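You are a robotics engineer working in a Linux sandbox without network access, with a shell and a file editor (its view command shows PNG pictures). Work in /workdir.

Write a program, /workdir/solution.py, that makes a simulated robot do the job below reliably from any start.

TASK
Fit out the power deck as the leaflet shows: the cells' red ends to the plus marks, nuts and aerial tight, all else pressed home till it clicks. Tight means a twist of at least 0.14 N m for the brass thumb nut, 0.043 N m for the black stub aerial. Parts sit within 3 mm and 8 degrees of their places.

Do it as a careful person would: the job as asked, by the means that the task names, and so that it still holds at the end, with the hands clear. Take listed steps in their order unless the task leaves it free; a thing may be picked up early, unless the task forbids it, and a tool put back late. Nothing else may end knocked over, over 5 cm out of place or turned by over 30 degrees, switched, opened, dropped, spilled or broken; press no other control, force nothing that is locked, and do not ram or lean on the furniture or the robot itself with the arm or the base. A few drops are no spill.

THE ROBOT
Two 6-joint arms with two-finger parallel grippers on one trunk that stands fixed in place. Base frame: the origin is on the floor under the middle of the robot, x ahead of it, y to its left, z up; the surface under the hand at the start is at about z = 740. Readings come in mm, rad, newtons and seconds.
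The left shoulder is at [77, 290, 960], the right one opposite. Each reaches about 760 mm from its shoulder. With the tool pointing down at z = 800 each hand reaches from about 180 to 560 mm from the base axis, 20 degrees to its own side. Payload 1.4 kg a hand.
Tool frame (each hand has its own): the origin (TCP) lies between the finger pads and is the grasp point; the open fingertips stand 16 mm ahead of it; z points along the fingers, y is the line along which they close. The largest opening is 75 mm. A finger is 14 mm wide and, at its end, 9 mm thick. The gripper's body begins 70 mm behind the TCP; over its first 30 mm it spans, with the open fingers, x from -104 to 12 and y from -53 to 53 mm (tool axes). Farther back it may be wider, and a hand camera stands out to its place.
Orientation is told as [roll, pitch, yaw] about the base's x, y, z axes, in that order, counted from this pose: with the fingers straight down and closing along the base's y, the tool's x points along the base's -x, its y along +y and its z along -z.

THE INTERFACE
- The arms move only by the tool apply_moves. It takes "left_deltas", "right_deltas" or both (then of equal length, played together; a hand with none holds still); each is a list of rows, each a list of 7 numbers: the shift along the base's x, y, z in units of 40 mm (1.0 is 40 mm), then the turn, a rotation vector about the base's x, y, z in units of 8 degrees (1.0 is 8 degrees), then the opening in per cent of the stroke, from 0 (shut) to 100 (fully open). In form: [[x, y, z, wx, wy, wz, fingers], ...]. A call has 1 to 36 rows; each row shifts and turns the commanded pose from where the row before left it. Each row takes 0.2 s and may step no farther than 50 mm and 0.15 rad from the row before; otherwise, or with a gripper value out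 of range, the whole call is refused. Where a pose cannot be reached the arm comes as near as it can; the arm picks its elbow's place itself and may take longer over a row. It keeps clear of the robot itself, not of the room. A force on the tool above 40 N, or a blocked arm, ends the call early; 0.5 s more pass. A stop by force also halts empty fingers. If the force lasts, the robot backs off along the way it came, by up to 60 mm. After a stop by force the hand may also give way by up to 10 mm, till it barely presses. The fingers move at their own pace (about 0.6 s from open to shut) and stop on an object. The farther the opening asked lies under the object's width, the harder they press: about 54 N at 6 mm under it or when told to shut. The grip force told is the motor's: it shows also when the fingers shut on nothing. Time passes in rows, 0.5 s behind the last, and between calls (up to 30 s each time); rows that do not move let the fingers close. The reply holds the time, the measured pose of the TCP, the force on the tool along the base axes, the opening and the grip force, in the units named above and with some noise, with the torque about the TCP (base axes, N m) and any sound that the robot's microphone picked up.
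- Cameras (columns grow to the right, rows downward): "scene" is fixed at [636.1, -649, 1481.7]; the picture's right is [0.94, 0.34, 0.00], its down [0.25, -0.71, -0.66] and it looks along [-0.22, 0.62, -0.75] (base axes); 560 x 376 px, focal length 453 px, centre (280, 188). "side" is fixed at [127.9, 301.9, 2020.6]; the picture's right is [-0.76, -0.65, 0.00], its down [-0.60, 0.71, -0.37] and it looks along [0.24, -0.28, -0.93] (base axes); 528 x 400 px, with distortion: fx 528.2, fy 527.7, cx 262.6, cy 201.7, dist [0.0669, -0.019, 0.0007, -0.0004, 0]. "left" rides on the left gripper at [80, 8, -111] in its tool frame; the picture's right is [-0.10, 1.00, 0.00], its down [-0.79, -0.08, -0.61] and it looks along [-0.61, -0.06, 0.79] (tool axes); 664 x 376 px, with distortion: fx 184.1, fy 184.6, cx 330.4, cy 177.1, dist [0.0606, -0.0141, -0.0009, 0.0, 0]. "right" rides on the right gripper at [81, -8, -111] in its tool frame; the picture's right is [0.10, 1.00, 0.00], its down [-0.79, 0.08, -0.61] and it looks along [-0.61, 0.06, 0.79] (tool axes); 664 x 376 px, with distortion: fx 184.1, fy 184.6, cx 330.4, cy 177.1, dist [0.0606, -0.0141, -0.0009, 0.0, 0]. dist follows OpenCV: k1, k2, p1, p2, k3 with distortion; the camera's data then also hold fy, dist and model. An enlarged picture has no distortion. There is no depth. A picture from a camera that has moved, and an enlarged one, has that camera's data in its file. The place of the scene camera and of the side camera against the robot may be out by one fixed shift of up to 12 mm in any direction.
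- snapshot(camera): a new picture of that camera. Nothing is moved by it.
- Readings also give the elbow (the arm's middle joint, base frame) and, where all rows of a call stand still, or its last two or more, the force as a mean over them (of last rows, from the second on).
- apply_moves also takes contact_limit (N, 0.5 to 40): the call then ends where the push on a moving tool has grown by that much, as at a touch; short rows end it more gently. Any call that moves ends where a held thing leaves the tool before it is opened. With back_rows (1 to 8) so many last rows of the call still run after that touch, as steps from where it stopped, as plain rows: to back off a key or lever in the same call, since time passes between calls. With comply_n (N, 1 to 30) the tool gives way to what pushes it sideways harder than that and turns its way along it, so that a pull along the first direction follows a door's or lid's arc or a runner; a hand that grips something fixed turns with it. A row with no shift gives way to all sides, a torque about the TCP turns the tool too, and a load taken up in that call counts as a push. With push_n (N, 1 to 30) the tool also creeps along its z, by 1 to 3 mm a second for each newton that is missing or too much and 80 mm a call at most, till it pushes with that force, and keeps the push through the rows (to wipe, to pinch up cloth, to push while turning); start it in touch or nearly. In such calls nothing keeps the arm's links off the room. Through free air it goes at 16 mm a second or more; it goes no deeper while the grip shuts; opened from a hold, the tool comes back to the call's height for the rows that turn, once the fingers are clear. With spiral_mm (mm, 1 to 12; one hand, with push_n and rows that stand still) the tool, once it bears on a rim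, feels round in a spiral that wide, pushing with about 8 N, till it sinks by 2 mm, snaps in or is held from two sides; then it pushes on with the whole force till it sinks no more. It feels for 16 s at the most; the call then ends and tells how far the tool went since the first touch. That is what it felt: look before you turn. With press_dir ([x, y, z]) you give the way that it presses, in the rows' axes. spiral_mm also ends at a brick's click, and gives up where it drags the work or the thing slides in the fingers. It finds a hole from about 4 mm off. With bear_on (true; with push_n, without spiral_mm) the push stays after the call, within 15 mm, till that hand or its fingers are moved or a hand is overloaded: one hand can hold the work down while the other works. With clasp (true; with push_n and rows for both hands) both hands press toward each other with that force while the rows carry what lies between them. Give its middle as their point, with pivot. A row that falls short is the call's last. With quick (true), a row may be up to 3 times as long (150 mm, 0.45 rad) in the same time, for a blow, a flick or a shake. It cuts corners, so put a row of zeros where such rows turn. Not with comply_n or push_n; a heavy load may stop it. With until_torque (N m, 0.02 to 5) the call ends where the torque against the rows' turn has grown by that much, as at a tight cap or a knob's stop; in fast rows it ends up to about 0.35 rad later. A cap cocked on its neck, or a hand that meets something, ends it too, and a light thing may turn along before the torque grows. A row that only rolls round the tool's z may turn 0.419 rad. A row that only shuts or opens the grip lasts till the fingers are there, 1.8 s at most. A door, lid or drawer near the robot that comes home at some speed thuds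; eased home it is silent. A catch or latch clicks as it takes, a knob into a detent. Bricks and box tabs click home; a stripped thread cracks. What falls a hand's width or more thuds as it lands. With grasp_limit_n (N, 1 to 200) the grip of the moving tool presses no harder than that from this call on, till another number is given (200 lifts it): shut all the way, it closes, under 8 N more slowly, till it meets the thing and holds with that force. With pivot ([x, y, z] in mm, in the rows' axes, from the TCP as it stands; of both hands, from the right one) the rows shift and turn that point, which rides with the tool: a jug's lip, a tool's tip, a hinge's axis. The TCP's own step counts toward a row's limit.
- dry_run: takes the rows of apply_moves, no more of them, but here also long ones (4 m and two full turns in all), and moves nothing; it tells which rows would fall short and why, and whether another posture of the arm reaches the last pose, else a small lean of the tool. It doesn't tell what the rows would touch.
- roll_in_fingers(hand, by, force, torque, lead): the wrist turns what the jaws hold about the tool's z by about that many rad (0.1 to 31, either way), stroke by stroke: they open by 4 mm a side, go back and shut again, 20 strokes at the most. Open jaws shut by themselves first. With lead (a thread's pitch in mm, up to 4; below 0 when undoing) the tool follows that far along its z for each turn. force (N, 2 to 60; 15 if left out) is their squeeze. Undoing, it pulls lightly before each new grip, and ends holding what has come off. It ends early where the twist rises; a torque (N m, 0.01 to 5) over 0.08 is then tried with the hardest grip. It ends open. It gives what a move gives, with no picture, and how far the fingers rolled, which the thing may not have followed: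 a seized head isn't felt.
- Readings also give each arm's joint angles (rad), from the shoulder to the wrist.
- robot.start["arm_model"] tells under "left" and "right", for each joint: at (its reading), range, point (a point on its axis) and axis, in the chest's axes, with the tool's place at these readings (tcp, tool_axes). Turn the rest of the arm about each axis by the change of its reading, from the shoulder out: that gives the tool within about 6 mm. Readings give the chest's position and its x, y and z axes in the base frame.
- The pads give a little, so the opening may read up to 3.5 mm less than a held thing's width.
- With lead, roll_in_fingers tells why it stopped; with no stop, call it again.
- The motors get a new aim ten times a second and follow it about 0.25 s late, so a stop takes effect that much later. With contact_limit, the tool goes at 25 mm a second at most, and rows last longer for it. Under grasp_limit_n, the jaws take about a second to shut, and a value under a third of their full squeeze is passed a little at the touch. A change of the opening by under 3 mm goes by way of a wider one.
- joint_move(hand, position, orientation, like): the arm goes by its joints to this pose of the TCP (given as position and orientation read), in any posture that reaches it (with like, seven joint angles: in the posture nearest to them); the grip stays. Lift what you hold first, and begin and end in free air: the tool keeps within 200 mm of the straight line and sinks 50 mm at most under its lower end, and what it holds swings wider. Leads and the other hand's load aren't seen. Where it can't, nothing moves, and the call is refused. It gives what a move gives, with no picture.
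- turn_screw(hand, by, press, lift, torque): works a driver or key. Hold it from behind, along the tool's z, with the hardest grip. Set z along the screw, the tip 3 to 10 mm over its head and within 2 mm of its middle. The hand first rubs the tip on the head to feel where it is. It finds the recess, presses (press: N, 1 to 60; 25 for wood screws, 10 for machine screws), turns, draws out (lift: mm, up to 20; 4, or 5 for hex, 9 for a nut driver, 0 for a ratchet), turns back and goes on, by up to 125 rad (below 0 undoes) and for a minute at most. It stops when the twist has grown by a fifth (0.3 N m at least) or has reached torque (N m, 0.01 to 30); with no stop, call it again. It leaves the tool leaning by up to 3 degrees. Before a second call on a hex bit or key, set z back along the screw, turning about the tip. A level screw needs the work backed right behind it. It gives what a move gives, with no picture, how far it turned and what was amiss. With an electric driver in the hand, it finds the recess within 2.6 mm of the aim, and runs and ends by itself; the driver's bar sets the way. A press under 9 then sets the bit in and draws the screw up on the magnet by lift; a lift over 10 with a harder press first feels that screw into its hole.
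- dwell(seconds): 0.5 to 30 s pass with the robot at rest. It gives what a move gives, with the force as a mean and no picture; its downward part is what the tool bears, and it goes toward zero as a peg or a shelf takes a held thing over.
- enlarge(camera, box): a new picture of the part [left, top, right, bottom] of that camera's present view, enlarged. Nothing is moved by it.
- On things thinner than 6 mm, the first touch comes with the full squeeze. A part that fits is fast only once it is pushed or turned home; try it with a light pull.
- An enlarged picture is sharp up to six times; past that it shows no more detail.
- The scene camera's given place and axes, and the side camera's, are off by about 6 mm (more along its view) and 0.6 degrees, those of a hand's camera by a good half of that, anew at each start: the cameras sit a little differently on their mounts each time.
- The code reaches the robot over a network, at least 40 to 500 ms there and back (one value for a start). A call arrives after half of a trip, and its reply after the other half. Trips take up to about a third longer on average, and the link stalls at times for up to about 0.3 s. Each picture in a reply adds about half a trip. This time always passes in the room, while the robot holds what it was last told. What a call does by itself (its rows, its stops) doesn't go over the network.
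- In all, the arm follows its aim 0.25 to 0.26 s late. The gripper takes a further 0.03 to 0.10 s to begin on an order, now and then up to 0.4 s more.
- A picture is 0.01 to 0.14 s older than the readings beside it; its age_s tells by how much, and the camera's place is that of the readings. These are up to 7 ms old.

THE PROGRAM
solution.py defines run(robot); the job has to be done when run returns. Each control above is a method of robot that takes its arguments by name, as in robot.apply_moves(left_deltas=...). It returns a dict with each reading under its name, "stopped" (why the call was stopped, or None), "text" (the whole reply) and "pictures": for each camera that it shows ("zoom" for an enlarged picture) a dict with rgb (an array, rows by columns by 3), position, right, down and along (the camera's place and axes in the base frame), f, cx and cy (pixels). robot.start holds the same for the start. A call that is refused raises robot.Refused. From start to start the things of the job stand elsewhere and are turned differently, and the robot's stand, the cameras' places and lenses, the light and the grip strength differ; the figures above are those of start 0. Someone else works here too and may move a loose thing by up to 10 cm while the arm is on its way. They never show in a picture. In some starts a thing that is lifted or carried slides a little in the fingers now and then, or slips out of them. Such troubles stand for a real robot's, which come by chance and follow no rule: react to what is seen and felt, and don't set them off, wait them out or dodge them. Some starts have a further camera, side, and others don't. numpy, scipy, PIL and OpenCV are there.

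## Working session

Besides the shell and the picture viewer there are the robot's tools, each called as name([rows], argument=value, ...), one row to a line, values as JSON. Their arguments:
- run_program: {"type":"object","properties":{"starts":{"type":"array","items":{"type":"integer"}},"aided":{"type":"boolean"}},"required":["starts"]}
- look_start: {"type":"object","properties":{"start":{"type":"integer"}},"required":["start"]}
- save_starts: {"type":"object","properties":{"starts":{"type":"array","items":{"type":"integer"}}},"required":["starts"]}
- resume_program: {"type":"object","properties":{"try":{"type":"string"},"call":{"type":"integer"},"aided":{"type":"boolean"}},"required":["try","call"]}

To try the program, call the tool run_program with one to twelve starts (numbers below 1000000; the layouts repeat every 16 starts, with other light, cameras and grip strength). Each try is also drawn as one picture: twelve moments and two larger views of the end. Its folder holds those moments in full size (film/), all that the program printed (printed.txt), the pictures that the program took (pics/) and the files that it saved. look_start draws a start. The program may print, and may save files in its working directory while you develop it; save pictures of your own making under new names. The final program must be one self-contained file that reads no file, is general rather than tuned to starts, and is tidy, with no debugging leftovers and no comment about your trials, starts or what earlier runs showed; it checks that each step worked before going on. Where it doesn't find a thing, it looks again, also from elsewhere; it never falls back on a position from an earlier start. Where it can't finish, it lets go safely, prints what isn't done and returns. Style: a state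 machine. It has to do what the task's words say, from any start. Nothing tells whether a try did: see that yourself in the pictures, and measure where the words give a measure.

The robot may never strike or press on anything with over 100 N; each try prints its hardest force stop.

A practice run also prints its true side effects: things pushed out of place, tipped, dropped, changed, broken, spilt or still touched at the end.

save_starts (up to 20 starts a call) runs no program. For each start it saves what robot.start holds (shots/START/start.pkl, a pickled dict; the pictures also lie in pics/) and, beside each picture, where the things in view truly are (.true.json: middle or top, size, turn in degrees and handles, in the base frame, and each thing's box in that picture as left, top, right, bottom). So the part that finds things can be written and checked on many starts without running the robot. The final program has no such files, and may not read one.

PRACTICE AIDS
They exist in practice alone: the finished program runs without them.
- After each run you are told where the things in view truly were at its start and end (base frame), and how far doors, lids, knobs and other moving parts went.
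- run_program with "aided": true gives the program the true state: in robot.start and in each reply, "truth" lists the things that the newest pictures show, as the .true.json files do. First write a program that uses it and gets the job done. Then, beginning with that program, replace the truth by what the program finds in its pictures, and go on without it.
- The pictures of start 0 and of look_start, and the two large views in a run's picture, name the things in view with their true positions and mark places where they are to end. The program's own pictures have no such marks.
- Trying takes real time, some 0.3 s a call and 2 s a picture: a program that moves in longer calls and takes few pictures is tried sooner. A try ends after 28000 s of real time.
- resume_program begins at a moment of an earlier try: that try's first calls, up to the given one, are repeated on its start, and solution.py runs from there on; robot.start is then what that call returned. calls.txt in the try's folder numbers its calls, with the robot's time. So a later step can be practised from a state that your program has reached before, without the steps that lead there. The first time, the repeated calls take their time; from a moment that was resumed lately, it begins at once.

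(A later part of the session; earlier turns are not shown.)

```bash
cd /workdir && cat src/d_vision.py
```

```text
# ---------------------------------------------------------------------------
# Vision: fitting shapes to the edges in a picture
# ---------------------------------------------------------------------------

class Picture:
    """An undistorted picture and its pinhole camera."""

    def __init__(self, data, balance=1.0):
        self.rgb = np.ascontiguousarray(data['rgb'] * balance, np.float32)
        self.f, self.centre = float(data['f']), np.array([data['cx'], data['cy']], float) - 0.5
        axes = Rotation.from_matrix(np.array([data['right'], data['down'], data['along']]).T).as_matrix()
        self.told = pose(data['position'], axes)
        self.size = np.array(self.rgb.shape[1::-1])
        self.soft = cv2.GaussianBlur(self.rgb, (0, 0), 0.7)

    def pixels(self, points):
        """Where points given in the camera's frame show."""
        return points[..., :2] / np.maximum(points[..., 2:], 1.0) * self.f + self.centre

    def rays(self, pixels):
        pixels = np.asarray(pixels, float)
        return np.concatenate([(pixels - self.centre) / self.f, np.ones(pixels.shape[:-1] + (1,))], -1)

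    def contains(self, pixels, border=0):
        return ((pixels >= border) & (pixels <= self.size - 1 - border)).all(-1)

    def covered(self, things):
        """A mask of the pixels that these (shape, pose, margin) cover."""
        mask = np.zeros(self.size[::-1], np.uint8)
        for shape, where, margin in things:
            for solid in shape.solids:
                seen = apply(where, solid.rings.reshape(-1, 3))
                if seen[:, 2].max() > 20:
                    hull = cv2.convexHull(np.clip(np.round(self.pixels(seen)), -2e4, 2e4).astype(np.int32))
                    cv2.fillConvexPoly(mask, hull, 1)
                    cv2.polylines(mask, [hull], True, 1, max(1, round(2 * (margin + solid.rounding) * self.f / seen[:, 2].max())))
        return mask > 0

    def sample(self, pixels):
        grid = np.ascontiguousarray(pixels, np.float32)
        return cv2.remap(self.soft, grid, None, cv2.INTER_LINEAR, borderMode=cv2.BORDER_REPLICATE)


class Outline:
    """The edge points of a shape that show in a picture; `blockers` are (shape, pose, margin) in the camera's frame."""

    def __init__(self, picture, shape, where, blockers=(), most=900, border=3):
        eye = inv(where)[:3, 3]
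        points, outward, weight, is_outline = shape.edges_from(eye)
        seen = apply(where, points)
        end_on = np.abs((shape.tangents * (points - eye)).sum(1)) > 0.97 * np.linalg.norm(points - eye, axis=1)
        index = np.flatnonzero((weight > 0) & ~end_on & (seen[:, 2] > 20) & picture.contains(picture.pixels(seen), border))
        if len(index) > 2 * most:
            index = index[np.linspace(0, len(index) - 1, 2 * most).astype(int)]
        index = index[~shape.hides(points[index], eye)]
        for other, place, margin in blockers:
            into = inv(place)
            index = index[~other.hides(apply(into, seen[index]), into[:3, 3], margin)]
        self.picture, self.index = picture, index
        self.points, self.outward, self.tangents = points[index], outward[index], shape.tangents[index]
        self.weight, self.is_outline = weight[index], is_outline[index]

    def __len__(self):
        return len(self.index)

    def project(self, where):
        """The points in the camera's frame, their pixels and the edges' outward normals in the picture."""
        seen = apply(where, self.points)
        pixels = self.picture.pixels(seen)
        along = self.picture.pixels(seen + 0.1 * self.tangents @ where[:3, :3].T) - pixels
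        normals = np.c_[along[:, 1], -along[:, 0]] / np.linalg.norm(along, axis=1, keepdims=True)
        across = self.picture.pixels(seen + 0.1 * self.outward @ where[:3, :3].T) - pixels
        return seen, pixels, normals * np.where((normals * across).sum(1) < 0, -1, 1)[:, None]


def edge_candidates(picture, pixels, normals, reach, keep=3):
    """The strongest colour steps across each edge point: their offsets in pixels and their strengths."""
    steps = np.arange(-reach - 2, reach + 3)
    line = pixels[:, None] + steps[:, None] * normals[:, None]
    along = np.c_[-normals[:, 1], normals[:, 0]][:, None]
    profile = sum(picture.sample(line + k * along) for k in (-2, 0, 2)) / 3
    slope = np.linalg.norm(profile[:, 2:] - profile[:, :-2], axis=2) / 2
    before, here, after = slope[:, :-2], slope[:, 1:-1], slope[:, 2:]
    peaks = np.where((here >= before) & (here > after), here, 0)
    best = np.argsort(-peaks, axis=1)[:, :keep]
    before, here, after, strength = (np.take_along_axis(a, best, 1) for a in (before, here, after, peaks))
    return best - reach + np.clip((after - before) / np.maximum(2 * (2 * here - before - after), 1e-6), -0.5, 0.5), strength


def edge_jacobian(picture, seen, normals, pivot):
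    """How the edge points move along their normals as the shape shifts and turns about `pivot`."""
    depth = seen[:, 2:]
    shift = picture.f / depth * np.c_[normals, -(normals * seen[:, :2]).sum(1, keepdims=True) / depth]
    return np.c_[shift, np.cross(seen - pivot, shift)]


def spread(axes, shift, turn):
    """Information matrix of a pose known to within `shift` mm and `turn` degrees along the given axes."""
    both = np.kron(np.eye(2), axes[:3, :3])
    return both @ np.diag(1 / np.r_[np.ones(3) * shift, np.ones(3) * turn * DEG] ** 2) @ both.T


class Fit:
    """A shape's pose in the camera's frame, drawn from `guess` to the picture's edges and held by a prior."""

    def __init__(self, picture, shape, guess, prior, information, blockers=(), reaches=(8, 4, 3), most=900):
        self.pose, self.score, self.count, self.evidence = guess, 0.0, 0, np.zeros((6, 6))
        for reach in reaches:
            self.outline = outline = Outline(picture, shape, self.pose, blockers, most)
            if len(outline) < 12:
                return
            _, pixels, normals = outline.project(self.pose)
            offsets, strength = edge_candidates(picture, pixels, normals, reach)
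            targets = (pixels * normals).sum(1, keepdims=True) + offsets
            sure = strength ** 2 / (strength ** 2 + 5.0 ** 2)
            sure *= np.sqrt(strength / np.maximum(strength.max(1, keepdims=True), 1e-6))
            for width in np.geomspace(reach * 0.6, max(0.9, reach * 0.2), 5):
                seen = apply(self.pose, outline.points)
                errors = targets - (picture.pixels(seen) * normals).sum(1, keepdims=True)
                belief = sure / (1 + (errors / width) ** 2) ** 2
                pick = belief.argmax(1)[:, None]
                error, belief = np.take_along_axis(errors, pick, 1)[:, 0], np.take_along_axis(belief, pick, 1)[:, 0]
                jacobian = edge_jacobian(picture, seen, normals, self.pose[:3, 3])
                noise = 0.6 ** 2 + (0.22 * picture.f / seen[:, 2]) ** 2
                weights = belief * outline.weight / noise
                # Glare and blur make a whole outline swell or shrink, which must not be taken for nearness.
                swell = weights * outline.is_outline
                weighted = jacobian.T * weights - np.outer(swell @ jacobian, swell) / (swell.sum() + 5 / noise.mean())
                self.evidence = weighted @ jacobian
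                pull = weighted @ error + information @ difference(self.pose, prior)
                self.pose = moved(self.pose, np.linalg.solve(self.evidence + information, pull))
        self.error, self.belief, self.count = error, belief, len(outline)
        matched = (np.abs(errors) < 1.5) & (strength > 3.0)
        self.score = float(np.average(matched.any(1), weights=outline.weight))

    def doubt(self, shift, turn):
        """The covariance of what the picture alone says, with so much added for errors common to all its edges."""
        lever = motion_at(-self.pose[:3, :3] @ self.outline.points.mean(0))
        common = lever @ np.linalg.inv(spread(np.eye(4), shift, turn)) @ lever.T
        return np.linalg.inv(self.evidence + spread(np.eye(4), 100, 60)) + common


def colour_bins(rgb):
    return np.clip(rgb, 0, 255).astype(int) // 8 @ [1024, 32, 1]


def colour_density(rgb, blur):
    counts = np.bincount(colour_bins(rgb).ravel(), minlength=32 ** 3).reshape(32, 32, 32)
    return ndimage.gaussian_filter(counts / counts.sum(), blur).ravel().astype(np.float32)


def appearances(colour, metal):
    """How likely a surface is to show in each colour, given shade, glare and the camera's cast."""
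    chance, n = np.random.default_rng(0), 40000
    shade = np.exp(chance.normal(-0.2, 0.65, (n, 1)) if metal else chance.normal(0, 0.42, (n, 1)))
    sheen = chance.exponential(np.where(chance.random((n, 1)) < (0.5 if metal else 0.2), 50, 4))
    return colour_density((np.array(colour) * shade + sheen) * chance.normal(1, 0.07, (n, 3)), 0.8)


APPEARANCES = np.array([appearances(colour, k in (BRASS, STEEL)) for k, colour in enumerate(PALETTE)])


class Cues:
    """Maps of a shrunken picture: where it shows an edge of each direction, and each colour of the kit."""

    DIRECTIONS = 12

    def __init__(self, picture, shrink, reach, blockers=()):
        self.picture, self.shrink, self.reach = picture, shrink, reach
        small = cv2.resize(picture.rgb, None, fx=1 / shrink, fy=1 / shrink, interpolation=cv2.INTER_AREA)
        free = cv2.resize(picture.covered(blockers).astype(np.uint8), small.shape[1::-1]) == 0
        self.common = colour_density(small[free], 1.0) * 0.5 + 1e-5
        colours = self.likeness(np.arange(len(PALETTE))[:, None, None], small)
        small = cv2.GaussianBlur(small, (0, 0), 0.7)
        gx, gy = (cv2.Sobel(small, cv2.CV_32F, *order, scale=1 / 8) for order in ((1, 0), (0, 1)))
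        xx, xy, yy = (gx * gx).sum(2), (gx * gy).sum(2), (gy * gy).sum(2)
        edges = []
        for angle in np.arange(self.DIRECTIONS) * math.pi / self.DIRECTIONS:
            c, s = math.cos(angle), math.sin(angle)
            across = np.maximum(c * c * xx + 2 * c * s * xy + s * s * yy, 0)
            edges.append((across / (xx + yy + 1e-3)) ** 4 * np.sqrt(across / (across + 12.0 ** 2)))
        maps = np.where(free, np.concatenate([edges, colours]), np.float32(0.12))
        maps = np.pad(maps, [(0, 0), *[(2 * reach + 1,) * 2] * 2], constant_values=0.12)
        self.windows = np.lib.stride_tricks.sliding_window_view(maps, (2 * reach + 1,) * 2, axis=(1, 2))

    def likeness(self, colours, rgb):
        """How much more these pixels look like the given colours of the kit than like the picture at large."""
        likely = APPEARANCES[colours, colour_bins(rgb)]
        return likely / (likely + self.common[colour_bins(rgb)])

    def gather(self, pixels, channels):
        spots = np.round((pixels + 0.5) / self.shrink - 0.5).astype(int) + self.reach + 1
        spots = np.clip(spots, 0, np.array(self.windows.shape[2:0:-1]) - 1)
        return self.windows[channels, spots[..., 1], spots[..., 0]]

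    def edge_match(self, pixels, normals):
        """For each shift within reach, the mean response at these edge points."""
        ways = np.round(np.arctan2(normals[..., 1], normals[..., 0]) / math.pi * self.DIRECTIONS).astype(int)
        return self.gather(pixels, ways % self.DIRECTIONS).mean(-3)

    def colour_match(self, pixels, colours):
        return self.gather(pixels, self.DIRECTIONS + colours).mean(-3)


def by_weight(weights, count):
    """Indices spread evenly over the weights."""
    return np.searchsorted(np.cumsum(weights), (np.arange(count) + 0.5) / count * weights.sum())


def swung(picture, where, shift):
    """The pose turned about the camera so that the picture's middle shifts by so many pixels."""
    a, b = unit(picture.rays(picture.size / 2)), unit(picture.rays(picture.size / 2 + shift))
    return pose(turn=rot(np.cross(a, b))) @ where


def search(picture, shape, guesses, radius, blockers=(), keep=3, shrink=2):
    """The best matches of a shape's edges within `radius` pixels of the guessed poses, best first."""
    cues, found = Cues(picture, shrink, int(radius / shrink)), []
    for guess in guesses:
        outline = Outline(picture, shape, guess, blockers, most=200)
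        if len(outline) < 12:
            continue
        _, pixels, normals = outline.project(guess)
        chosen = by_weight(outline.weight, 150)
        scores = cues.edge_match(pixels[chosen], normals[chosen])
        for _ in range(2):
            _, score, _, at = cv2.minMaxLoc(scores)
            found.append((score, swung(picture, guess, (np.array(at) - cues.reach) * shrink)))
            cv2.circle(scores, at, 4, 0, -1)
    found.sort(key=lambda item: -item[0])
    return [where for _, where in found[:keep]]


def locate(picture, shape, guess, covariance, blockers=()):
    """Fit a shape whose pose in the camera's frame is known to within a covariance, searching first if need be."""
    outline, starts, reaches = Outline(picture, shape, guess, blockers, most=200), [guess], (8, 5, 3)
    if len(outline) >= 12:
        seen, _, normals = outline.project(guess)
        jacobian = edge_jacobian(picture, seen, normals, guess[:3, 3])
        doubt = math.sqrt(np.percentile((jacobian @ covariance * jacobian).sum(1), 80))
        if doubt > 3:
            middle, count = outline.points.mean(0), 40 if doubt > 9 else 12
            for change in np.random.default_rng(0).multivariate_normal(np.zeros(6), 1.7 * covariance, count):
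                other = moved(guess, change)
                starts.append(swung(picture, other, picture.pixels(apply(guess, middle)) - picture.pixels(apply(other, middle))))
            starts = search(picture, shape, starts, min(3.5 * doubt, 150), blockers, keep=4, shrink=3 if doubt > 9 else 2)
            reaches = (14, 9, 6, 4, 3)
    information = np.linalg.inv(covariance)
    return max((Fit(picture, shape, start, guess, information, blockers, reaches) for start in starts or [guess]),
               key=lambda fit: fit.score)


def white_balance(picture, shape, where):
    """Gains that take the camera's colour cast off the cream parts of a shape."""
    surface, solids = shape.surface_from(inv(where)[:3, 3], 400)
    pixels = picture.pixels(apply(where, surface))
    rgb = picture.sample(pixels[None])[0][picture.contains(pixels) & (shape.colours[solids] == CREAM)]
    rgb = rgb[(rgb.max(1) < 245) & (rgb.min(1) > 110)]
    if len(rgb) < 15:
        return np.ones(3)
    gains = np.median(PALETTE[CREAM] / rgb * rgb.mean(1, keepdims=True), axis=0)
    return gains / gains.mean()


class Posture:
    """One way in which a shape can rest on the table, with templates to find it by."""

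    def __init__(self, shape, rest, turns):
        self.shape, self.rest, self.turns, self.templates = shape, rest, np.asarray(turns), {}
        self.height = apply(rest, shape.corners)[:, 2].max()

    def seen_from(self, elevation):
        """Edge points, their tangents, surface points and their colours at each turn, for an eye toward +x."""
        if elevation not in self.templates:
            shape, rows, views = self.shape, [], {}
            for turn in self.turns:
                near = round(turn / 0.26)
                if near not in views:
                    eye = apply(inv(self.rest) @ pose(turn=rot_z(-0.26 * near) @ rot_y(-elevation)), [350, 0, 0])
                    points, _, weight, _ = shape.edges_from(eye)
                    edge = by_weight(weight, 250)
                    edge = edge[~shape.hides(points[edge], eye)]
                    edge = edge[by_weight(np.ones(len(edge)), 56)]
                    surface, solids = shape.surface_from(eye, 40)
                    views[near] = points[edge], points[edge] + 0.1 * shape.tangents[edge], surface, shape.colours[solids]
                where = pose(turn=rot_z(turn)) @ self.rest
                rows.append([*(apply(where, points) for points in views[near][:3]), views[near][3]])
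            self.templates[elevation] = [np.array(column) for column in zip(*rows)]
        return self.templates[elevation]

    def match(self, cues, camera, pixel):
        """The best score and pose of this posture round a pixel."""
        picture = cues.picture
        place = ground(picture, camera, pixel, TABLE_Z + self.height / 2) - [0, 0, self.height / 2]
        eye = unit(camera[:3, 3] - place)
        facing = rot_z(math.atan2(eye[1], eye[0]))
        *points, colours = self.seen_from(round(math.asin(eye[2]) / 0.17) * 0.17)
        edge, ahead, surface = (picture.pixels(apply(inv(camera) @ pose(place, facing), p)) for p in points)
        scores = cues.colour_match(surface, colours)
        if scores.max() < 0.3:
            return 0.0, None
        scores *= cues.edge_match(edge, (ahead - edge)[..., ::-1] * [1, -1])
        turn, row, column = np.unravel_index(scores.argmax(), scores.shape)
        pixel = pixel + (np.array([column, row]) - cues.reach) * cues.shrink
        place = ground(picture, camera, pixel, TABLE_Z + self.height / 2) - [0, 0, self.height / 2]
        return float(scores.max()), pose(place, facing @ rot_z(self.turns[turn])) @ self.rest


def ground(picture, camera, pixels, z=TABLE_Z):
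    """Where the rays through pixels come down to a height."""
    rays = picture.rays(pixels) @ camera[:3, :3].T
    return camera[:3, 3] + rays * (z - camera[2, 3]) / np.minimum(rays[..., 2:], -1e-3)
```

```bash
cd /workdir && cat src/f_arm.py src/g_find.py
```

```text
# ---------------------------------------------------------------------------
# The arms. The motors' readings are some degrees off, so each arm learns its
# own errors from its pictures of the deck; all other code uses true poses.
# ---------------------------------------------------------------------------

class ArmModel:
    """Where the tool and its camera truly are at given joint readings."""

    FOOT, OFFSET, SAG, PLAY, MOUNT = slice(0, 6), slice(6, 12), slice(12, 16), slice(16, 22), slice(22, 28)
    SPREAD = np.r_[25, 25, 12, 1 * DEG, 1 * DEG, 3 * DEG, [2 * DEG] * 6, [1.5 * DEG] * 4,
                   [0.08 * DEG] * 6, 3, 3, 6, [0.35 * DEG] * 3]

    def __init__(self, kinematics, told_mount):
        self.kinematics, self.told_mount = kinematics, told_mount
        self.errors = np.zeros(len(self.SPREAD))
        self.covariance = np.diag(self.SPREAD ** 2)
        self.sightings = []

    @property
    def foot(self):
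        at = pose(self.kinematics.points[0])
        return at @ twist(self.errors[self.FOOT]) @ inv(at)

    @property
    def mount(self):
        """The camera's pose in the tool's frame."""
        return self.told_mount @ twist(self.errors[self.MOUNT])

    def loads(self, q):
        """About what torque the arm's own weight puts on joints 2 to 5."""
        tool, points, axes = self.kinematics.frames(q)
        weights = np.array([1, 1, 0.6, 1]) / 1000
        middles = np.array([(points[1] + points[2]) / 2, (points[2] + points[3]) / 2, points[4], apply(tool, [0, 0, -100])])
        return np.array([axes[j] @ np.cross(weights[j - 1:] @ (middles[j - 1:] - points[j]), [0, 0, -1]) for j in range(1, 5)])

    def bend(self, q, sense):
        return self.errors[self.OFFSET] + self.errors[self.PLAY] * sense + np.r_[0, self.errors[self.SAG] * self.loads(q), 0]

    def tool(self, q, sense):
        return self.foot @ self.kinematics.forward(q + self.bend(q, sense))

    def joints(self, tool, sense):
        """The readings at which the tool is truly at this pose; None if it is out of reach."""
        true = self.kinematics.inverse(inv(self.foot) @ tool)
        return None if true is None else true - self.bend(true - self.bend(true, sense), sense)

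    def margin(self, tool):
        """How far the nearest joint is from its end at this pose; negative if out of reach or too near the trunk."""
        tool = inv(self.foot) @ tool
        true = self.kinematics.inverse(tool)
        if true is None:
            return -1.0
        x, y, z = apply(tool, gripper(20).corners).T
        foot = np.abs(self.kinematics.foot)
        if ((x < foot[0] + 105) & (z < 885) & (np.abs(y) < 420)).any() or np.hypot(x - foot[0], np.abs(y) - foot[1]).min() < 70:
            return -1.0
        return self.kinematics.margin(true - self.errors[self.OFFSET])

    def predict(self, q, sense, where):
        """A thing's pose in the camera's frame and its derivative by the errors; q is None for the tool's own fingers."""
        slopes = np.zeros((6, len(self.SPREAD)))
        if q is None:
            seen = inv(self.mount) @ where
        else:
            tool, points, axes = self.kinematics.frames(q + self.bend(q, sense))
            camera = self.foot @ tool @ self.mount
            seen, points, axes = inv(camera) @ where, apply(self.foot, points), axes @ self.foot[:3, :3].T
            joints = np.vstack([np.cross(axes, where[:3, 3] - points).T, axes.T])
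            slopes[:, self.FOOT] = motion_at(where[:3, 3] - points[0])
            slopes[:, self.OFFSET], slopes[:, self.PLAY] = joints, joints * sense
            slopes[:, self.SAG] = joints[:, 1:5] * self.loads(q)
            slopes = np.kron(np.eye(2), camera[:3, :3].T) @ slopes
        slopes[:, self.MOUNT] = motion_at(seen[:3, 3])
        return seen, -slopes

    def learn(self, q, sense, where, seen, covariance):
        """Take in that a thing at `where` showed at `seen`, and solve for the errors again."""
        self.sightings.append((q, sense, where, seen, np.linalg.inv(covariance)))
        for width in (1e4, 100, 15) if len(self.sightings) < 12 else (15,):
            information, pull = np.diag(self.SPREAD ** -2), -self.errors / self.SPREAD ** 2
            for q, sense, where, seen, weight in self.sightings:
                expected, slopes = self.predict(q, sense, where)
                miss = difference(expected, seen)
                weighted = slopes.T @ weight / (1 + miss @ weight @ miss / width)
                information, pull = information + weighted @ slopes, pull + weighted @ miss
            self.covariance = np.linalg.inv(information)
            self.errors = self.errors + self.covariance @ pull


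class Blocked(Exception):
    """An arm did not get where it was sent."""


class Hand:
    """One arm with its gripper and camera."""

    STROKE = 75.0

    def __init__(self, robot, side):
        self.robot, self.side = robot, side
        self.kinematics = Kinematics(robot.start, side)
        self.lens = robot.start['pictures'][side]
        self.turned_at = np.array(robot.start[side + '_joint angles'])[JOINTS]
        self.sense, self.opening, self.balance, self.held = np.zeros(6), self.STROKE, np.ones(3), None
        self.note(robot.start)
        self.model = ArmModel(self.kinematics, inv(self.reading) @ Picture(self.lens).told)

    def note(self, reply, aim=None):
        """Take in a reply. `aim` is the commanded pose, where the call has left it known."""
        self.reply, self.gap = reply, reply[self.side + '_finger_gap']
        self.force = np.array(reply[self.side + '_contact_force'])
        self.reading = tool_pose(reply[self.side + '_position'], reply[self.side + '_orientation'])
        self.q = self.kinematics.inverse(self.reading)
        if self.q is None:
            self.q = np.array(reply[self.side + '_joint angles'])[JOINTS]
        turned = np.abs(self.q - self.turned_at) > 0.004
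        self.sense = np.where(turned, np.sign(self.q - self.turned_at), self.sense)
        self.turned_at = np.where(turned, self.q, self.turned_at)
        lag = np.full(6, np.inf) if aim is None else difference(aim, self.reading)
        self.aim = moved(aim, 0.25 * lag) if norm(lag[:3]) < 3 and norm(lag[3:]) < 1.5 * DEG else self.reading
        return reply

    @property
    def tool(self):
        return self.model.tool(self.q, self.sense)

    @property
    def camera(self):
        return self.tool @ self.model.mount

    def play(self, steps, rest=0, **options):
        """Send steps of the commanded pose (mm and rad, in base axes), then `rest` rows that stand still."""
        percent = float(np.clip(100 * self.opening / self.STROKE, 0, 100))
        steps = [*steps, *np.zeros((rest, 6))]
        for first in range(0, len(steps), 36):
            batch = steps[first:first + 36]
            rows = [[*(step[:3] / 40).tolist(), *(step[3:] / (8 * DEG)).tolist(), percent] for step in batch]
            reply = self.robot.apply_moves(**{self.side + '_deltas': rows}, **options)
            self.note(reply, None if reply['stopped'] or 'push_n' in options else functools.reduce(moved, batch, self.aim))
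            if reply['stopped']:
                break
        return reply

    def joints(self, tool):
        q = self.model.joints(tool, self.sense)
        if q is None:
            raise Blocked('a pose is out of reach')
        return q

    def follow(self, joints, **options):
        """Play a path given as joint readings, from where the arm is."""
        poses = [self.aim] + [self.kinematics.forward(q) for q in joints]
        return self.play([difference(a, b) for a, b in zip(poses, poses[1:])], **options)

    def line(self, target, pace=20.0, **options):
        """Move straight to a pose, by at most `pace` mm a row."""
        start = self.tool
        way = difference(start, target)
        rows = math.ceil(max(norm(way[:3]) / pace, norm(way[3:]) / (pace * 0.005), 0.1))
        return self.follow([self.joints(moved(start, way * (i + 1) / rows)) for i in range(rows)], **options)

    def path(self, targets):
        """Joint readings, row by row, that lead through these poses and ease in and out at each."""
        path = [self.q]
        for target in targets:
            start, end = path[-1], self.joints(target)
            rows = math.ceil(self.kinematics.length(start, end) * 1.5) + 1
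            path += [start + (end - start) * (1 - math.cos((i + 1) * math.pi / rows)) / 2 for i in range(rows)]
        return path[1:]

    def swing(self, *targets):
        """Move through free air, by the joints."""
        reply = self.follow(self.path(targets))
        miss = difference(self.tool, targets[-1])
        if reply['stopped'] or norm(miss[:3]) > 12 or norm(miss[3:]) > 5 * DEG:
            raise Blocked(reply['stopped'] or 'the arm fell short')

    @property
    def home(self):
        """A pose out of the way of the work and of the other arm."""
        side = np.sign(self.kinematics.foot[1])
        return self.model.foot @ pose(self.kinematics.foot + [165, side * 130, 1000], rot_z(side * 0.5) @ TOOL_DOWN)

    def shift(self, by, pace=20.0, **options):
        """Shift the commanded pose, whatever the arm has done so far."""
        rows = max(1, math.ceil(norm(by) / pace))
        by = np.asarray(by, float) @ self.model.foot[:3, :3]
        return self.play([np.r_[by / rows, 0, 0, 0]] * rows, **options)

    def settle(self, target, within=0.5):
        """Move straight to a pose, and make up for what the joints' friction leaves undone."""
        self.line(target, pace=10)
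        for _ in range(3):
            miss = difference(self.tool, target)
            if norm(miss[:2]) < within and abs(miss[2]) < 2 * within:
                break
            self.shift(0.6 * miss[:3])

    def advance(self, target, limit):
        """Move straight to a pose, or till the tool meets something. Tells whether it met something."""
        way = unit(target[:3, 3] - self.tool[:3, 3])
        for _ in range(5):
            before = self.tool[:3, 3]
            if not self.line(target, pace=4, contact_limit=limit)['stopped']:
                return False
            if (self.tool[:3, 3] - before) @ way < 0.8:
                break
        return True

    def grip(self, opening, **options):
        self.opening = opening
        return self.play([], rest=1, **options)

    def look(self, point, width):
        """An enlarged picture from this hand's camera, centred on a point and about so many mm wide there."""
        lens = self.lens
        matrix = np.array([[lens['f'], 0, lens['cx']], [0, lens.get('fy', lens['f']), lens['cy']], [0, 0, 1]])
        seen = apply(inv(self.camera), [point])
        middle = cv2.projectPoints(seen, np.zeros(3), np.zeros(3), matrix, np.array(lens.get('dist', [0.0] * 5)))[0].ravel()
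        size = np.array(lens['rgb'].shape[1::-1])
        half = size / np.clip(size[0] / lens['f'] * norm(seen) / width, 1.2, 6) / 2
        middle = np.clip(middle, half, size - half)
        reply = self.robot.enlarge(camera=self.side, box=[*(middle - half).tolist(), *(middle + half).tolist()])
        return Picture(reply['pictures']['zoom'], self.balance)

    def blockers(self):
        """What of the hand itself is in its camera's way."""
        return [(hand_in_view(round(self.gap)), inv(self.model.mount), 1.0)]

    def bulk(self):
        """The shape of the hand with what it holds, in the tool's frame."""
        shape = gripper(round(max(self.gap, self.opening)))
        return Shape(shape.solids + [self.held.kind.bounds.placed(self.held.pose)], 50) if self.held else shape

    def sight(self, picture, shape, where, blockers=(), on_tool=False):
        """Match a shape whose true pose is known, and learn the arm's errors from it. Tells whether it matched."""
        q, common = (None, ([0.15, 0.3, 1.0], 0.5)) if on_tool else (self.q, (0.25, 0.08))
        guess, slopes = self.model.predict(q, self.sense, where)
        covariance = slopes @ self.model.covariance @ slopes.T + np.linalg.inv(spread(guess, 0.6, 0.2))
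        fit = locate(picture, shape, guess, covariance, blockers)
        log('sight', self, fit, guess)  # dev
        if fit.score < 0.5 or fit.count < (60 if on_tool else 150):
            return False
        self.model.learn(q, self.sense, where, fit.pose, fit.doubt(*common))
        return True


# ---------------------------------------------------------------------------
# Finding things
# ---------------------------------------------------------------------------

SURE = 0.55
ON_TABLE = np.linalg.inv(spread(np.eye(4), [4, 4, 3], [2.5, 2.5, 8]))


class Thing:
    """Something on the bench: its pose, the covariance of that, and how well it matched when last seen."""

    def __init__(self, kind, where, covariance=ON_TABLE, quality=1.0):
        self.kind, self.pose, self.covariance, self.quality = kind, where, covariance, quality
        self.examined = False

    @property
    def middle(self):
        return apply(self.pose, self.kind.middle)

    def near(self, other, margin=0.0):
        return norm(other.middle - self.middle) < other.kind.radius + self.kind.radius + margin

    def settled(self):
        """The thing set level, if it is all but level in one of its postures."""
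        up = self.pose[2, :3]
        rest = max((posture.rest[2, :3] for posture in self.kind.postures), key=lambda other: other @ up)
        if rest @ up < math.cos(6 * DEG) and self.kind is not CELL:
            return self
        turn = rot(np.cross(rest, up))
        turn = self.pose[:3, :3] @ (turn @ rot(np.cross(rest, turn.T @ up)))
        return Thing(self.kind, pose(self.middle - turn @ self.kind.middle, turn), self.covariance, self.quality)

    def blocker(self, camera, margin=0.5):
        return self.kind.shape, inv(camera) @ self.pose, margin


class Match:
    """A thing fitted to a view near where it was thought to be; with `search`, anywhere that its covariance allows."""

    def __init__(self, view, thing, blockers=(), search=False):
        shape, picture, axes = thing.kind.shape, view.picture, np.kron(np.eye(2), view.camera[:3, :3])
        blockers = view.blockers + list(blockers)
        guess, covariance = inv(view.camera) @ thing.pose, axes.T @ thing.covariance @ axes
        information = np.linalg.inv(covariance)
        self.fit = fit = (locate(picture, shape, guess, covariance, blockers) if search else
                          Fit(picture, shape, guess, guess, information, blockers, (8, 5, 3), 300))
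        self.thing = Thing(thing.kind, view.camera @ fit.pose, thing.covariance, 0.0)
        self.agreement = self.likeness = 0.0
        if fit.count < 30:
            return
        self.thing.covariance = axes @ np.linalg.inv(np.linalg.inv(fit.doubt(0.4, 0.5)) + information) @ axes.T
        surface, solids = shape.surface_from(inv(fit.pose)[:3, 3], 150)
        pixels, shown = picture.pixels(apply(fit.pose, surface)), view.at(view.free, apply(self.thing.pose, surface))
        colours = view.cues.likeness(shape.colours[solids], picture.sample(pixels[None])[0])
        self.agreement = fit.score ** 1.5 * min(1, 0.2 + colours[shown].sum() / max(shown.sum(), 1))
        self.inside, self.around = view.masks(shape, fit.pose)
        if len(self.around):
            solid = min(1.0, 1.35 - view.bare.flat[self.inside].mean())
            self.likeness = self.agreement * picture.contains(pixels, 14).mean() * shown.mean() ** 0.5 * solid

    def rate(self, explained):
        """The quality of the match: a thing also has to end where its shape does."""
        if self.likeness:
            self.thing.quality = self.likeness * min(1.0, explained.flat[self.around].mean() + 0.05) ** 2
        return self.thing.quality


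class View:
    """A picture of the bench from a known place, with masks of what is free to see and of the bare table."""

    def __init__(self, picture, camera, deck, blockers):
        self.picture, self.camera, self.blockers = picture, camera, blockers
        self.cues = Cues(picture, 2, 16, blockers)
        self.free = ~picture.covered(blockers)
        red, green, blue = np.moveaxis(cv2.medianBlur(picture.rgb.clip(0, 255).astype(np.uint8), 7).astype(np.float32), 2, 0)
        light = red + green + blue + 1
        warmth, plain = (red - blue) / light, np.abs(green / light - 0.33) < 0.04
        table_or_mat = plain & (((warmth > 0.08) & (warmth < 0.28)) | ((warmth < -0.13) & (warmth > -0.45)))
        light /= np.median(light[table_or_mat]) if table_or_mat.mean() > 0.02 else 350
        pixels = np.mgrid[:picture.size[1], :picture.size[0]][::-1].transpose(1, 2, 0)
        in_front = apply(inv(deck), ground(picture, camera, pixels))[..., 1] < 220
        bare = (table_or_mat & (light > 0.45)) | (plain & (np.abs(warmth) < 0.13) & (light > 1.05) & in_front)
        _, labels, sizes, _ = cv2.connectedComponentsWithStats(bare.astype(np.uint8), connectivity=4)
        self.bare = bare & (sizes[labels, cv2.CC_STAT_AREA] > 2500)
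        self.explained = self.bare | ~self.free

    def at(self, mask, points, border=0):
        """A mask's values where these points show; false outside the picture."""
        pixels = np.round(self.picture.pixels(apply(inv(self.camera), points))).astype(int)
        x, y = np.moveaxis(np.clip(pixels, 0, self.picture.size - 1), -1, 0)
        return self.picture.contains(pixels, border) & mask[y, x]

    def masks(self, shape, where):
        """The pixels of a shape and those of a narrow band round it, as flat indices."""
        inside = self.picture.covered([(shape, where, 0)]).astype(np.uint8)
        inner, outer = (cv2.dilate(inside, np.ones((2 * round(mm * self.picture.f / where[2, 3]) + 1,) * 2)) for mm in (2, 5))
        return np.flatnonzero(inside), np.flatnonzero(outer > inner)

    def explain(self, thing):
        self.explained |= self.picture.covered([thing.blocker(self.camera, 2.5)])

    def candidates(self, postures):
        """Rough matches of (kind, posture) pairs wherever the picture shows something not yet explained."""
        picture, found = self.picture, []
        step = self.cues.shrink * (2 * self.cues.reach + 1)
        busy = cv2.blur((~self.explained).astype(np.float32), (step + 10, step + 10))
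        for pixel in np.mgrid[step // 2:picture.size[0]:step, step // 3:picture.size[1]:step].reshape(2, -1).T:
            if busy[pixel[1], pixel[0]] < 0.01 or norm(ground(picture, self.camera, pixel) - self.camera[:3, 3]) > 800:
                continue
            for kind, posture in postures:
                score, where = posture.match(self.cues, self.camera, pixel)
                if score > 0.13:
                    found.append(Thing(kind, where, ON_TABLE, score))
        kept = []
        for thing in sorted(found, key=lambda thing: -thing.quality):
            rivals = [other for other in kept if norm(other.middle - thing.middle) < 0.8 * other.kind.radius]
            if not any(other.kind is thing.kind or other.quality > 3.5 * thing.quality for other in rivals):
                _, around = self.masks(thing.kind.shape, inv(self.camera) @ thing.pose)
                if len(around) and self.explained.flat[around].mean() > (0.1 if thing.quality > 0.35 else 0.45):
                    kept.append(thing)
        return kept

    def find(self, postures):
        """The things that the picture shows, each pixel going to the best match."""
        matches, found = [Match(self, thing) for thing in self.candidates(postures)], []
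        taken = np.zeros(self.free.size, bool)
        while matches:
            best = max(matches, key=lambda match: match.rate(self.explained))
            if best.thing.quality < 0.3:
                break
            found.append(best.thing)
            if best.thing.quality > 0.5:
                self.explain(best.thing)
            taken[best.inside] |= best.thing.kind is not STAND
            matches = [m for m in matches if m is not best and m.likeness and taken[m.inside].mean() < 0.4]
        return found
```

```bash
cd /workdir && cat src/h_bench.py src/i_move.py src/j_plan.py
```

```text
# ---------------------------------------------------------------------------
# What is known of the bench
# ---------------------------------------------------------------------------

class Obstacles:
    """Points on the things that are known, and on top of whatever may stand where the table was not seen."""

    def __init__(self, known, unknown):
        self.clouds = known, unknown

    def clearance(self, shape, where, within=16):
        """How far a shape keeps from the known and from the unknown."""
        corners, into, distances = apply(where, shape.corners), inv(where), []
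        for cloud in self.clouds:
            cloud = cloud[cloud[:, 2] > corners[:, 2].min() - within]
            cloud = cloud[((cloud > corners.min(0) - within) & (cloud < corners.max(0) + within)).all(1)]
            distances.append(shape.distance(apply(into, cloud)).min(initial=within) if len(cloud) else within)
        return np.array(distances)


class Bench:
    """The deck with what is fitted to it, the loose things round it, and a map of how high all else may stand."""

    STEP, MIDDLE = 5.0, np.array([124, 72])

    def __init__(self, deck):
        self.deck, self.assembly, self.fitted, self.things = deck, DECK.shape, [], []
        x, y = (np.indices((248, 196)) - self.MIDDLE[:, None, None]) * self.STEP
        self.places = apply(deck, np.stack([x, y, np.full_like(x, TABLE_Z - DECK_Z)], -1))
        self.ceiling = np.where(y > 200, 400.0, np.where(np.abs(x) > 330, 120.0, 70.0))
        self.seen = (np.abs(x) < 136) & (np.abs(y) < 62)
        self.ceiling[self.seen] = 0

    def set_fitted(self, fitted):
        """Note what now sits on the deck, as things in the deck's frame."""
        self.fitted = fitted
        self.assembly = Shape(DECK.shape.solids + [s.placed(part.pose) for part in fitted for s in part.kind.shape.solids])

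    def loose_count(self, kind):
        wanted = sum(other is kind for step in LEAFLET for other, _ in step)
        return (wanted or 1) - sum(part.kind is kind for part in self.fitted)

    def loose(self, kind):
        """The best sightings of a kind, as many as there can be."""
        return sorted((t for t in self.things if t.kind is kind), key=lambda t: -t.quality)[:self.loose_count(kind)]

    def obstacles(self, without=None):
        known = [apply(self.deck, self.assembly.cloud)]
        known += [apply(t.pose, t.kind.shape.cloud) for t in self.things if t is not without]
        unknown = ndimage.binary_opening(self.ceiling > 0, np.ones((3, 3)))
        heights = np.minimum(self.ceiling, 2.5 * self.STEP * ndimage.distance_transform_edt(unknown))
        sparse = (np.indices(heights.shape) % 2 == 0).all(0)
        tops = (self.places + heights[..., None] * [0, 0, 1])[unknown & (sparse | (heights < 60))]
        return Obstacles(np.vstack(known), tops)

    def view(self, hand, point, width, deck_hides=True):
        """A picture from a hand's camera, placed by the deck if enough of that shows."""
        picture, blockers = hand.look(point, width), hand.blockers()
        held = [hand.held.blocker(hand.model.mount, 3)] if hand.held else []
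        sighted = hand.sight(picture, self.assembly, self.deck, blockers + held)
        if deck_hides:
            blockers += held + [(self.assembly, inv(hand.camera) @ self.deck, 1.0)]
        return View(picture, hand.camera, self.deck, blockers), sighted

    def observe(self, hand, point, postures):
        """Look at the bench round a point, and bring the list of things and the map up to date."""
        view, _ = self.view(hand, point, 430)
        for thing in self.loose(STAND):
            if thing.quality > SURE:
                view.explain(thing)
                postures = [(kind, posture) for kind, posture in postures if kind is not STAND]
        found, sought = view.find(postures), {kind for kind, _ in postures}
        for old in list(self.things):
            twins = [new for new in found if new.kind is old.kind and norm(new.middle - old.middle) < 8 + 0.5 * old.kind.radius]
            points = apply(old.pose, old.kind.shape.cloud[::8])
            in_full = view.at(view.free, points, 20).mean() > 0.9
            if twins and not in_full and twins[0].quality < old.quality:
                found.remove(twins[0])
            elif twins or view.at(view.bare, points).mean() > 0.6 or (in_full and old.kind in sought):
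                self.things.remove(old)
        for thing in found:
            thing.examined = norm(thing.middle - point) < 30
        self.things += found
        for thing in self.things:
            if thing.kind is BOARD:
                view.explain(Thing(REST, shifted(thing.pose, [0, 0, -10])))
        clear = view.explained & view.free
        for height in (0, 10, 25, 50, 90, 150):
            self.ceiling = np.where(view.at(clear, self.places + [0, 0, height]), np.minimum(self.ceiling, height), self.ceiling)
        self.seen |= view.at(view.free, self.places, 30) | view.at(clear, self.places)
        log('observe', hand.side, apply(inv(self.deck), point), [(t.kind.name, round(float(t.quality), 2)) for t in found])  # dev


# ---------------------------------------------------------------------------
# Getting about: safe ways for a hand, and good places to look from
# ---------------------------------------------------------------------------

def lifted(hand, tool, rise, pull):
    """A pose raised and drawn in toward the arm's foot."""
    outward = np.r_[(tool[:3, 3] - hand.model.foot[:3, :3] @ hand.kinematics.foot)[:2], 0]
    return shifted(tool, [0, 0, rise] - unit(outward) * np.clip(norm(outward) - 330, 0, pull))


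def room_at(hand, obstacles, shape, tool):
    """How far a hand keeps from everything, the table included."""
    return min(*obstacles.clearance(shape, tool), apply(tool, shape.corners)[:, 2].min() - TABLE_Z)


def route(hand, obstacles, target):
    """The poses by way of which a hand best gets to a target."""
    start, shape, ways = hand.tool, hand.bulk(), []
    rooms = [room_at(hand, obstacles, shape, tool) for tool in (start, target)]
    for rise, pull, by_home in ((0, 0, 0), (45, 0, 0), (90, 0, 0), (60, 60, 0), (130, 130, 0), (60, 0, 1), (110, 110, 1)):
        ends = [lifted(hand, tool, max(0, min(rise, TABLE_Z + 90 + rise - tool[2, 3])), pull) for tool in (start, target)]
        way = [tool for tool, near in zip(ends, (start, target)) if norm(tool - near) > 5 and hand.model.margin(tool) > 0]
        way[len(way) // 2:len(way) // 2] = [hand.home] * by_home
        shortfall = 0.0
        for q in hand.path(way + [target]):
            tool = hand.model.tool(q, hand.sense)
            away = [norm(difference(tool, end) * [1, 1, 1, 100, 100, 100]) for end in (start, target)]
            wanted = min(15, *(room + 0.3 * distance - 1 for room, distance in zip(rooms, away)))
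            shortfall += max(0, wanted - room_at(hand, obstacles, shape, tool)) + 20 * (hand.model.margin(tool) < 0 < min(away) - 30)
        ways.append((shortfall, way + [target]))
        if shortfall == 0:
            break
    log('route', hand.side, [round(s) for s, _ in ways])  # dev
    return min(ways, key=lambda way: way[0])[1]


def viewpoint(hand, obstacles, point, slant=0.0):
    """The tool's pose for a good look down at a point, and a measure of how coarse that look is."""
    foot, mount, options = hand.kinematics.foot, hand.model.mount, []
    for back, side, height in itertools.product((-60, 0, 60, 120, 200, 300, 400), (0, -130, 130), (290, 370, 460)):
        outward = unit(np.r_[(point - foot)[:2], 0])
        eye = point - outward * back + np.cross([0, 0, side], outward) + [0, 0, height]
        facing = rot_z(math.atan2(*(eye - foot)[1::-1]))
        sight = (point - eye) @ facing
        tilt = np.clip(math.atan2(sight[0], -sight[2]) - 12 * DEG, -25 * DEG, 50 * DEG)
        turn = facing @ rot_y(-tilt) @ rot_z(slant) @ TOOL_DOWN
        if -10 * DEG < math.atan2(-(sight @ facing.T @ turn)[0], (sight @ facing.T @ turn)[2]) < 24 * DEG:
            options.append((norm(sight) ** 2 / height - 1.2 * slant * side, pose(eye - turn @ mount[:3, 3], turn)))
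    for coarseness, tool in sorted(options, key=lambda option: option[0]):
        if hand.model.margin(tool) > 0.08 and room_at(hand, obstacles, gripper(12), tool) > 15:
            return coarseness, tool
    return math.inf, None


def calibration_poses(hand, bench):
    """Safe and varied poses of the tool from which its camera has the deck in view."""
    chance, obstacles, poses = np.random.default_rng(0), bench.obstacles(), []
    corners = apply(bench.deck, [(x, y, 0) for x in (-90, 90) for y in (-40, 40)])
    body = hand.blockers()[0][0]
    for _ in range(6000):
        azimuth, radius, height, tilt, lean, roll = chance.uniform([-1.6, 200, 830, -0.2, -0.45, -1.8], [1.6, 560, 990, 0.8, 0.45, 1.8])
        tool = pose(hand.kinematics.foot, rot_z(azimuth)) @ pose([radius, 0, height], rot_y(-tilt) @ rot_x(lean) @ rot_z(roll) @ TOOL_DOWN)
        camera = tool @ hand.model.mount
        seen = apply(inv(camera), corners)
        eye = apply(inv(bench.deck), camera[:3, 3])
        if ((np.abs(seen[:, :2]) < seen[:, 2:] * [1.2, 0.8]).all() and norm(eye[:2]) < 1.2 * eye[2] and norm(eye) < 520
                and not body.hides(apply(inv(tool), corners), hand.model.mount[:3, 3], 4).any()
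                and hand.model.margin(tool) > 0.15 and room_at(hand, obstacles, gripper(12), shifted(tool, [0, 0, -15])) > 15):
            poses.append(tool)
            if len(poses) == 120:
                break
    return poses


def information_gain(hand, deck, tool):
    """How much a sighting of the deck from this pose would tell of the arm's errors."""
    seen, slopes = hand.model.predict(hand.joints(tool), np.zeros(6), deck)
    far = norm(seen[:3, 3]) / 300
    weight = spread(seen, [0.5 * far, 0.5 * far, 0.8 * far], [0.35 * far, 0.25 * far, 0.15 * far])
    return np.linalg.slogdet(np.eye(6) + weight @ slopes @ hand.model.covariance @ slopes.T)[1]


# ---------------------------------------------------------------------------
# Planning: which hand takes a part, and how; and where it is put down on the way, if it must be
# ---------------------------------------------------------------------------

RELEASE_PLAY = 2.5
SLANTS = np.radians([(3.75 * k, lean) for k in range(-48, 48) for lean in ((0,) if k % 2 else (0, -8, 8, -15, 15))
                     if k % 2 == 0 or 8 < abs(k) < 16])


class Grasp:
    """The tool's pose in a part's frame as the fingers close, and once the part has settled between them."""

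    def __init__(self, tool, held, width, opening, tilt, spare, cost):
        self.tool, self.held, self.width, self.opening = tool, held, width, opening
        self.tilt, self.spare, self.cost = tilt, spare, cost


def place_pads(kind, pinch, turn, opening, up):
    """Where the tool, turned so, best lies on a pinch: its place, the room left under its tips, and a cost."""
    axis, middle, size = pinch
    grid = np.insert(np.mgrid[-3:4, -3:4].reshape(2, -1).T / 7, axis, 0, axis=1) * size
    half = np.eye(3)[axis] * size / 2 * (kind is not CELL)
    faces = np.array([grid + half, grid - half]) @ turn
    offsets = np.array([(x, 0, z) for x in np.arange(-9, 9.1, 1.5) for z in np.arange(2, 20, 0.5)])
    x, _, z = np.moveaxis(faces + offsets[:, None, None], -1, 0)
    covered = (np.abs(x) < 7) & (z < 16)
    face = size.prod() / size[axis]
    share = np.minimum(1, covered.mean(2).min(1) * face / min(face, 120))
    off_middle = np.linalg.norm(covered.sum(1) @ grid[:, :2] / np.maximum(covered.sum((1, 2)), 1)[:, None], axis=1)
    places = middle - offsets @ turn.T
    tips = np.vstack([solid.rings.reshape(-1, 3) for solid in gripper(opening).solids[0:4:3]]) @ turn.T
    spare = places @ up + (tips @ up).min() - kind.lowest(pose(turn=np.array([up] * 3)))
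    if turn[2, 2] < 0:
        spare = np.minimum(spare, places[:, 2] + tips[:, 2].min() - kind.floor)
    costs = 3 * (1 - share) ** 2 + 0.03 * off_middle ** 2 + 0.15 * np.maximum(0, 2.5 - spare) + 0.002 * (offsets[:, 0] ** 2 + 16 - offsets[:, 2])
    costs[(spare < 0.7) | (share < 0.15)] = np.inf
    best = costs.argmin()
    return places[best], spare[best], costs[best]


@functools.lru_cache(None)
def grasps(kind, up):
    """The ways to grip a part whose own axes have `up` pointing away from the table."""
    up, found = unit(up), []
    for rank, pinch in enumerate(kind.pinches):
        axis, middle, size = pinch
        for sign, (tilt, lean) in itertools.product((1, -1), SLANTS):
            closing = sign * np.eye(3)[axis]
            square = rot(closing * tilt) @ np.c_[np.cross(closing, [0, 0, -1]), closing, [0, 0, -1]]
            turn = square @ rot_x(lean)
            if turn[:, 2] @ up > -0.5 or abs(turn[:, 1] @ up) > 0.4 or (lean and not kind.fold):
                continue
            for play, penalty in ((5.5, 0), (3, 0.5)):
                opening = round(size[axis] * math.cos(lean) + size[2] * abs(math.sin(lean)) + 2 * play)
                place, spare, cost = place_pads(kind, pinch, turn, opening, up)
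                tool = pose(place, turn)
                if cost < math.inf and gripper(opening).distance(apply(inv(tool), kind.shape.cloud[::2])).min() > 0.2:
                    held = pose(middle + square @ turn.T @ (place - middle), square)
                    cost += penalty + 0.2 * rank + (lean / ((14 if kind is CELL else 8) * DEG)) ** 2
                    found.append(Grasp(tool, held, size[axis], opening, abs(tilt), spare, cost))
    return sorted(found, key=lambda grasp: grasp.cost)


def grasps_at(kind, where):
    """Every (grasp, pose of the part) for a part that lies so; a round part may be thought of as turned."""
    poses = [where @ symmetry for symmetry in kind.symmetries[:12]] if not kind.fold else [where]
    return [(grasp, other) for other in poses for grasp in grasps(kind, tuple(np.round(other[2, :3] * 25).astype(int)))]


class Move:
    """One hand takes a part, thought of as lying at `start`, and brings it to `goal`: a seat or a place on the table."""

    def __init__(self, cost, hand, grasp, start, goal=None, seat=None):
        self.cost, self.hand, self.grasp, self.start, self.goal, self.seat = cost, hand, grasp, start, goal, seat


class Planner:
    """Weighs the ways to bring a thing to one of some seats. `mishaps` are (hand, tool pose) that did not work out."""

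    STAGING = 3.0

    def __init__(self, bench, hands, thing, seats, mishaps):
        self.bench, self.hands, self.thing, self.kind, self.seats, self.mishaps = bench, hands, thing, thing.kind, seats, mishaps
        self.obstacles, self.known_costs = bench.obstacles(without=thing), {}

    def cost(self, hand, tool, opening):
        """How awkward it is to have the tool at this pose."""
        key = hand, opening, np.round(tool * 50).astype(int).tobytes()
        if key not in self.known_costs:
            self.known_costs[key] = math.inf
            shape = gripper(opening)
            heights = apply(tool, shape.corners)[:, 2] - TABLE_Z
            body = heights[shape.corners[:, 2] < -20].min()
            margin = min(hand.model.margin(tool), 0.3) if body > 3 and heights.min() > -3 else -1
            if margin > 0.04 and hand.model.margin(shifted(tool, [0, 0, 35])) > 0.02:
                known, unknown = self.obstacles.clearance(shape, tool, 12)
                if known > 0.3:
                    cost = 2 * max(0, 1 - margin / 0.25) ** 2 + 3 * max(0, 1 - known / 4) ** 2
                    cost += 3 * (1 - unknown / 12) ** 2 + 2 * max(0, 1 - body / 15) ** 2
                    cost += sum(2.5 * math.exp(-norm(difference(tool, other) * [1, 1, 1, 100, 100, 100]) / 40)
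                                for whose, other in self.mishaps if whose is hand)
                    self.known_costs[key] = cost
        return self.known_costs[key]

    def seating(self, hand, grasp):
        """The cost, the part's pose and the seat of the best way to seat a part held so."""
        if grasp.tilt > (60 * DEG if self.kind.fold else 0.01):
            return math.inf, None, None
        opening, extra = round(grasp.width + 2 * RELEASE_PLAY), (grasp.tilt / (25 * DEG)) ** 2
        goals = [(self.bench.deck @ pose(seat) @ symmetry, seat) for seat in self.seats for symmetry in self.kind.symmetries]
        return min(((self.cost(hand, goal @ grasp.held, opening) + extra + self.strain(hand, goal @ grasp.held), goal, seat)
                    for goal, seat in goals), key=lambda option: option[0])

    def strain(self, hand, tool):
        """A part that is screwed on wants the wrist near the middle of its range."""
        q = None if self.kind.fold else hand.model.joints(tool, np.zeros(6))
        return 0.0 if q is None else 0.3 * q[5] ** 2

    def picks(self, where):
        """Every way to take up the part from a pose, cheapest first."""
        moves = [Move(grasp.cost + self.cost(hand, start @ grasp.tool, grasp.opening), hand, grasp, start)
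                 for grasp, start in grasps_at(self.kind, where) for hand in self.hands]
        return sorted((move for move in moves if move.cost < math.inf), key=lambda move: move.cost)

    def direct(self, picks):
        best = Move(math.inf, None, None, None)
        for pick in picks:
            if pick.cost >= best.cost:
                break
            cost, goal, seat = self.seating(pick.hand, pick.grasp)
            if pick.cost + cost < best.cost:
                best = Move(pick.cost + cost, pick.hand, pick.grasp, pick.start, goal, seat)
        return best

    def free_spots(self):
        """Places on the table, spread round the deck, where there is room to put the part down."""
        bench = self.bench
        taken = bench.ceiling > 0
        cells = np.round(apply(inv(bench.deck), self.obstacles.clouds[0])[:, :2] / bench.STEP).astype(int) + bench.MIDDLE
        taken[tuple(np.clip(cells, 0, np.array(taken.shape) - 1).T)] = True
        room = ndimage.distance_transform_edt(~ndimage.binary_closing(ndimage.binary_opening(taken, np.ones((2, 2))))) * bench.STEP
        room -= norm(np.ptp(apply(self.thing.pose, self.kind.shape.corners), axis=0)[:2]) / 2
        worth = np.minimum(room, 40) - 0.08 * np.linalg.norm(bench.places - bench.deck[:3, 3], axis=2)
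        worth[(room < 6) | (bench.places[..., 0] < 230)] = -np.inf
        spots = []
        while len(spots) < 14 and worth.max() > -np.inf:
            best = np.unravel_index(worth.argmax(), worth.shape)
            spots.append((bench.places[best], max(0, 1 - room[best] / 25)))
            worth[np.linalg.norm(bench.places - bench.places[best], axis=2) < 55] = -np.inf
        return spots

    def staged(self, picks, limit):
        """The first move of the best plan that puts the part down and grips it anew, if that costs less than `limit`."""
        best, firsts = Move(limit, None, None, None), {}
        for pick in picks:
            firsts.setdefault((pick.hand, np.round(pick.grasp.held[:3, :3], 2).tobytes()), pick)
        for posture in self.kind.postures:
            seconds = [(grasp.cost + self.seating(hand, grasp)[0], hand, grasp, start)
                       for grasp, start in grasps_at(self.kind, posture.rest) if grasp.cost < 3.5 for hand in self.hands]
            seconds = sorted((second for second in seconds if second[0] < math.inf), key=lambda second: second[0])[:60]
            if not seconds:
                continue
            for (spot, cramped), yaw in itertools.product(self.free_spots(), np.arange(12) * math.pi / 6):
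                place, base, then = pose(spot, rot_z(yaw)), self.STAGING + cramped, math.inf
                for cost, hand, grasp, start in seconds:
                    if cost >= then or base + picks[0].cost + cost >= best.cost:
                        break
                    then = min(then, cost + self.cost(hand, place @ start @ grasp.tool, grasp.opening))
                for pick in firsts.values():
                    if base + then + pick.cost >= best.cost:
                        break
                    tool = place @ posture.rest @ pick.grasp.held
                    cost = base + then + pick.cost + self.cost(pick.hand, tool, round(pick.grasp.width + 2 * RELEASE_PLAY) + 2)
                    if cost < best.cost and apply(tool, gripper(20).corners)[:, 2].min() > TABLE_Z + 0.3:
                        best = Move(cost, pick.hand, pick.grasp, pick.start, place @ posture.rest)
        return best

    def first_move(self, reluctance=0.0):
        """The first move of the best plan, or None; `reluctance` counts against putting the part down."""
        picks = self.picks(self.thing.pose)
        best = self.direct(picks)
        if picks and best.cost > picks[0].cost + self.STAGING + reluctance:
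            other = self.staged(picks, best.cost - reluctance)
            best = other if other.hand else best
        return best if best.hand else None
```

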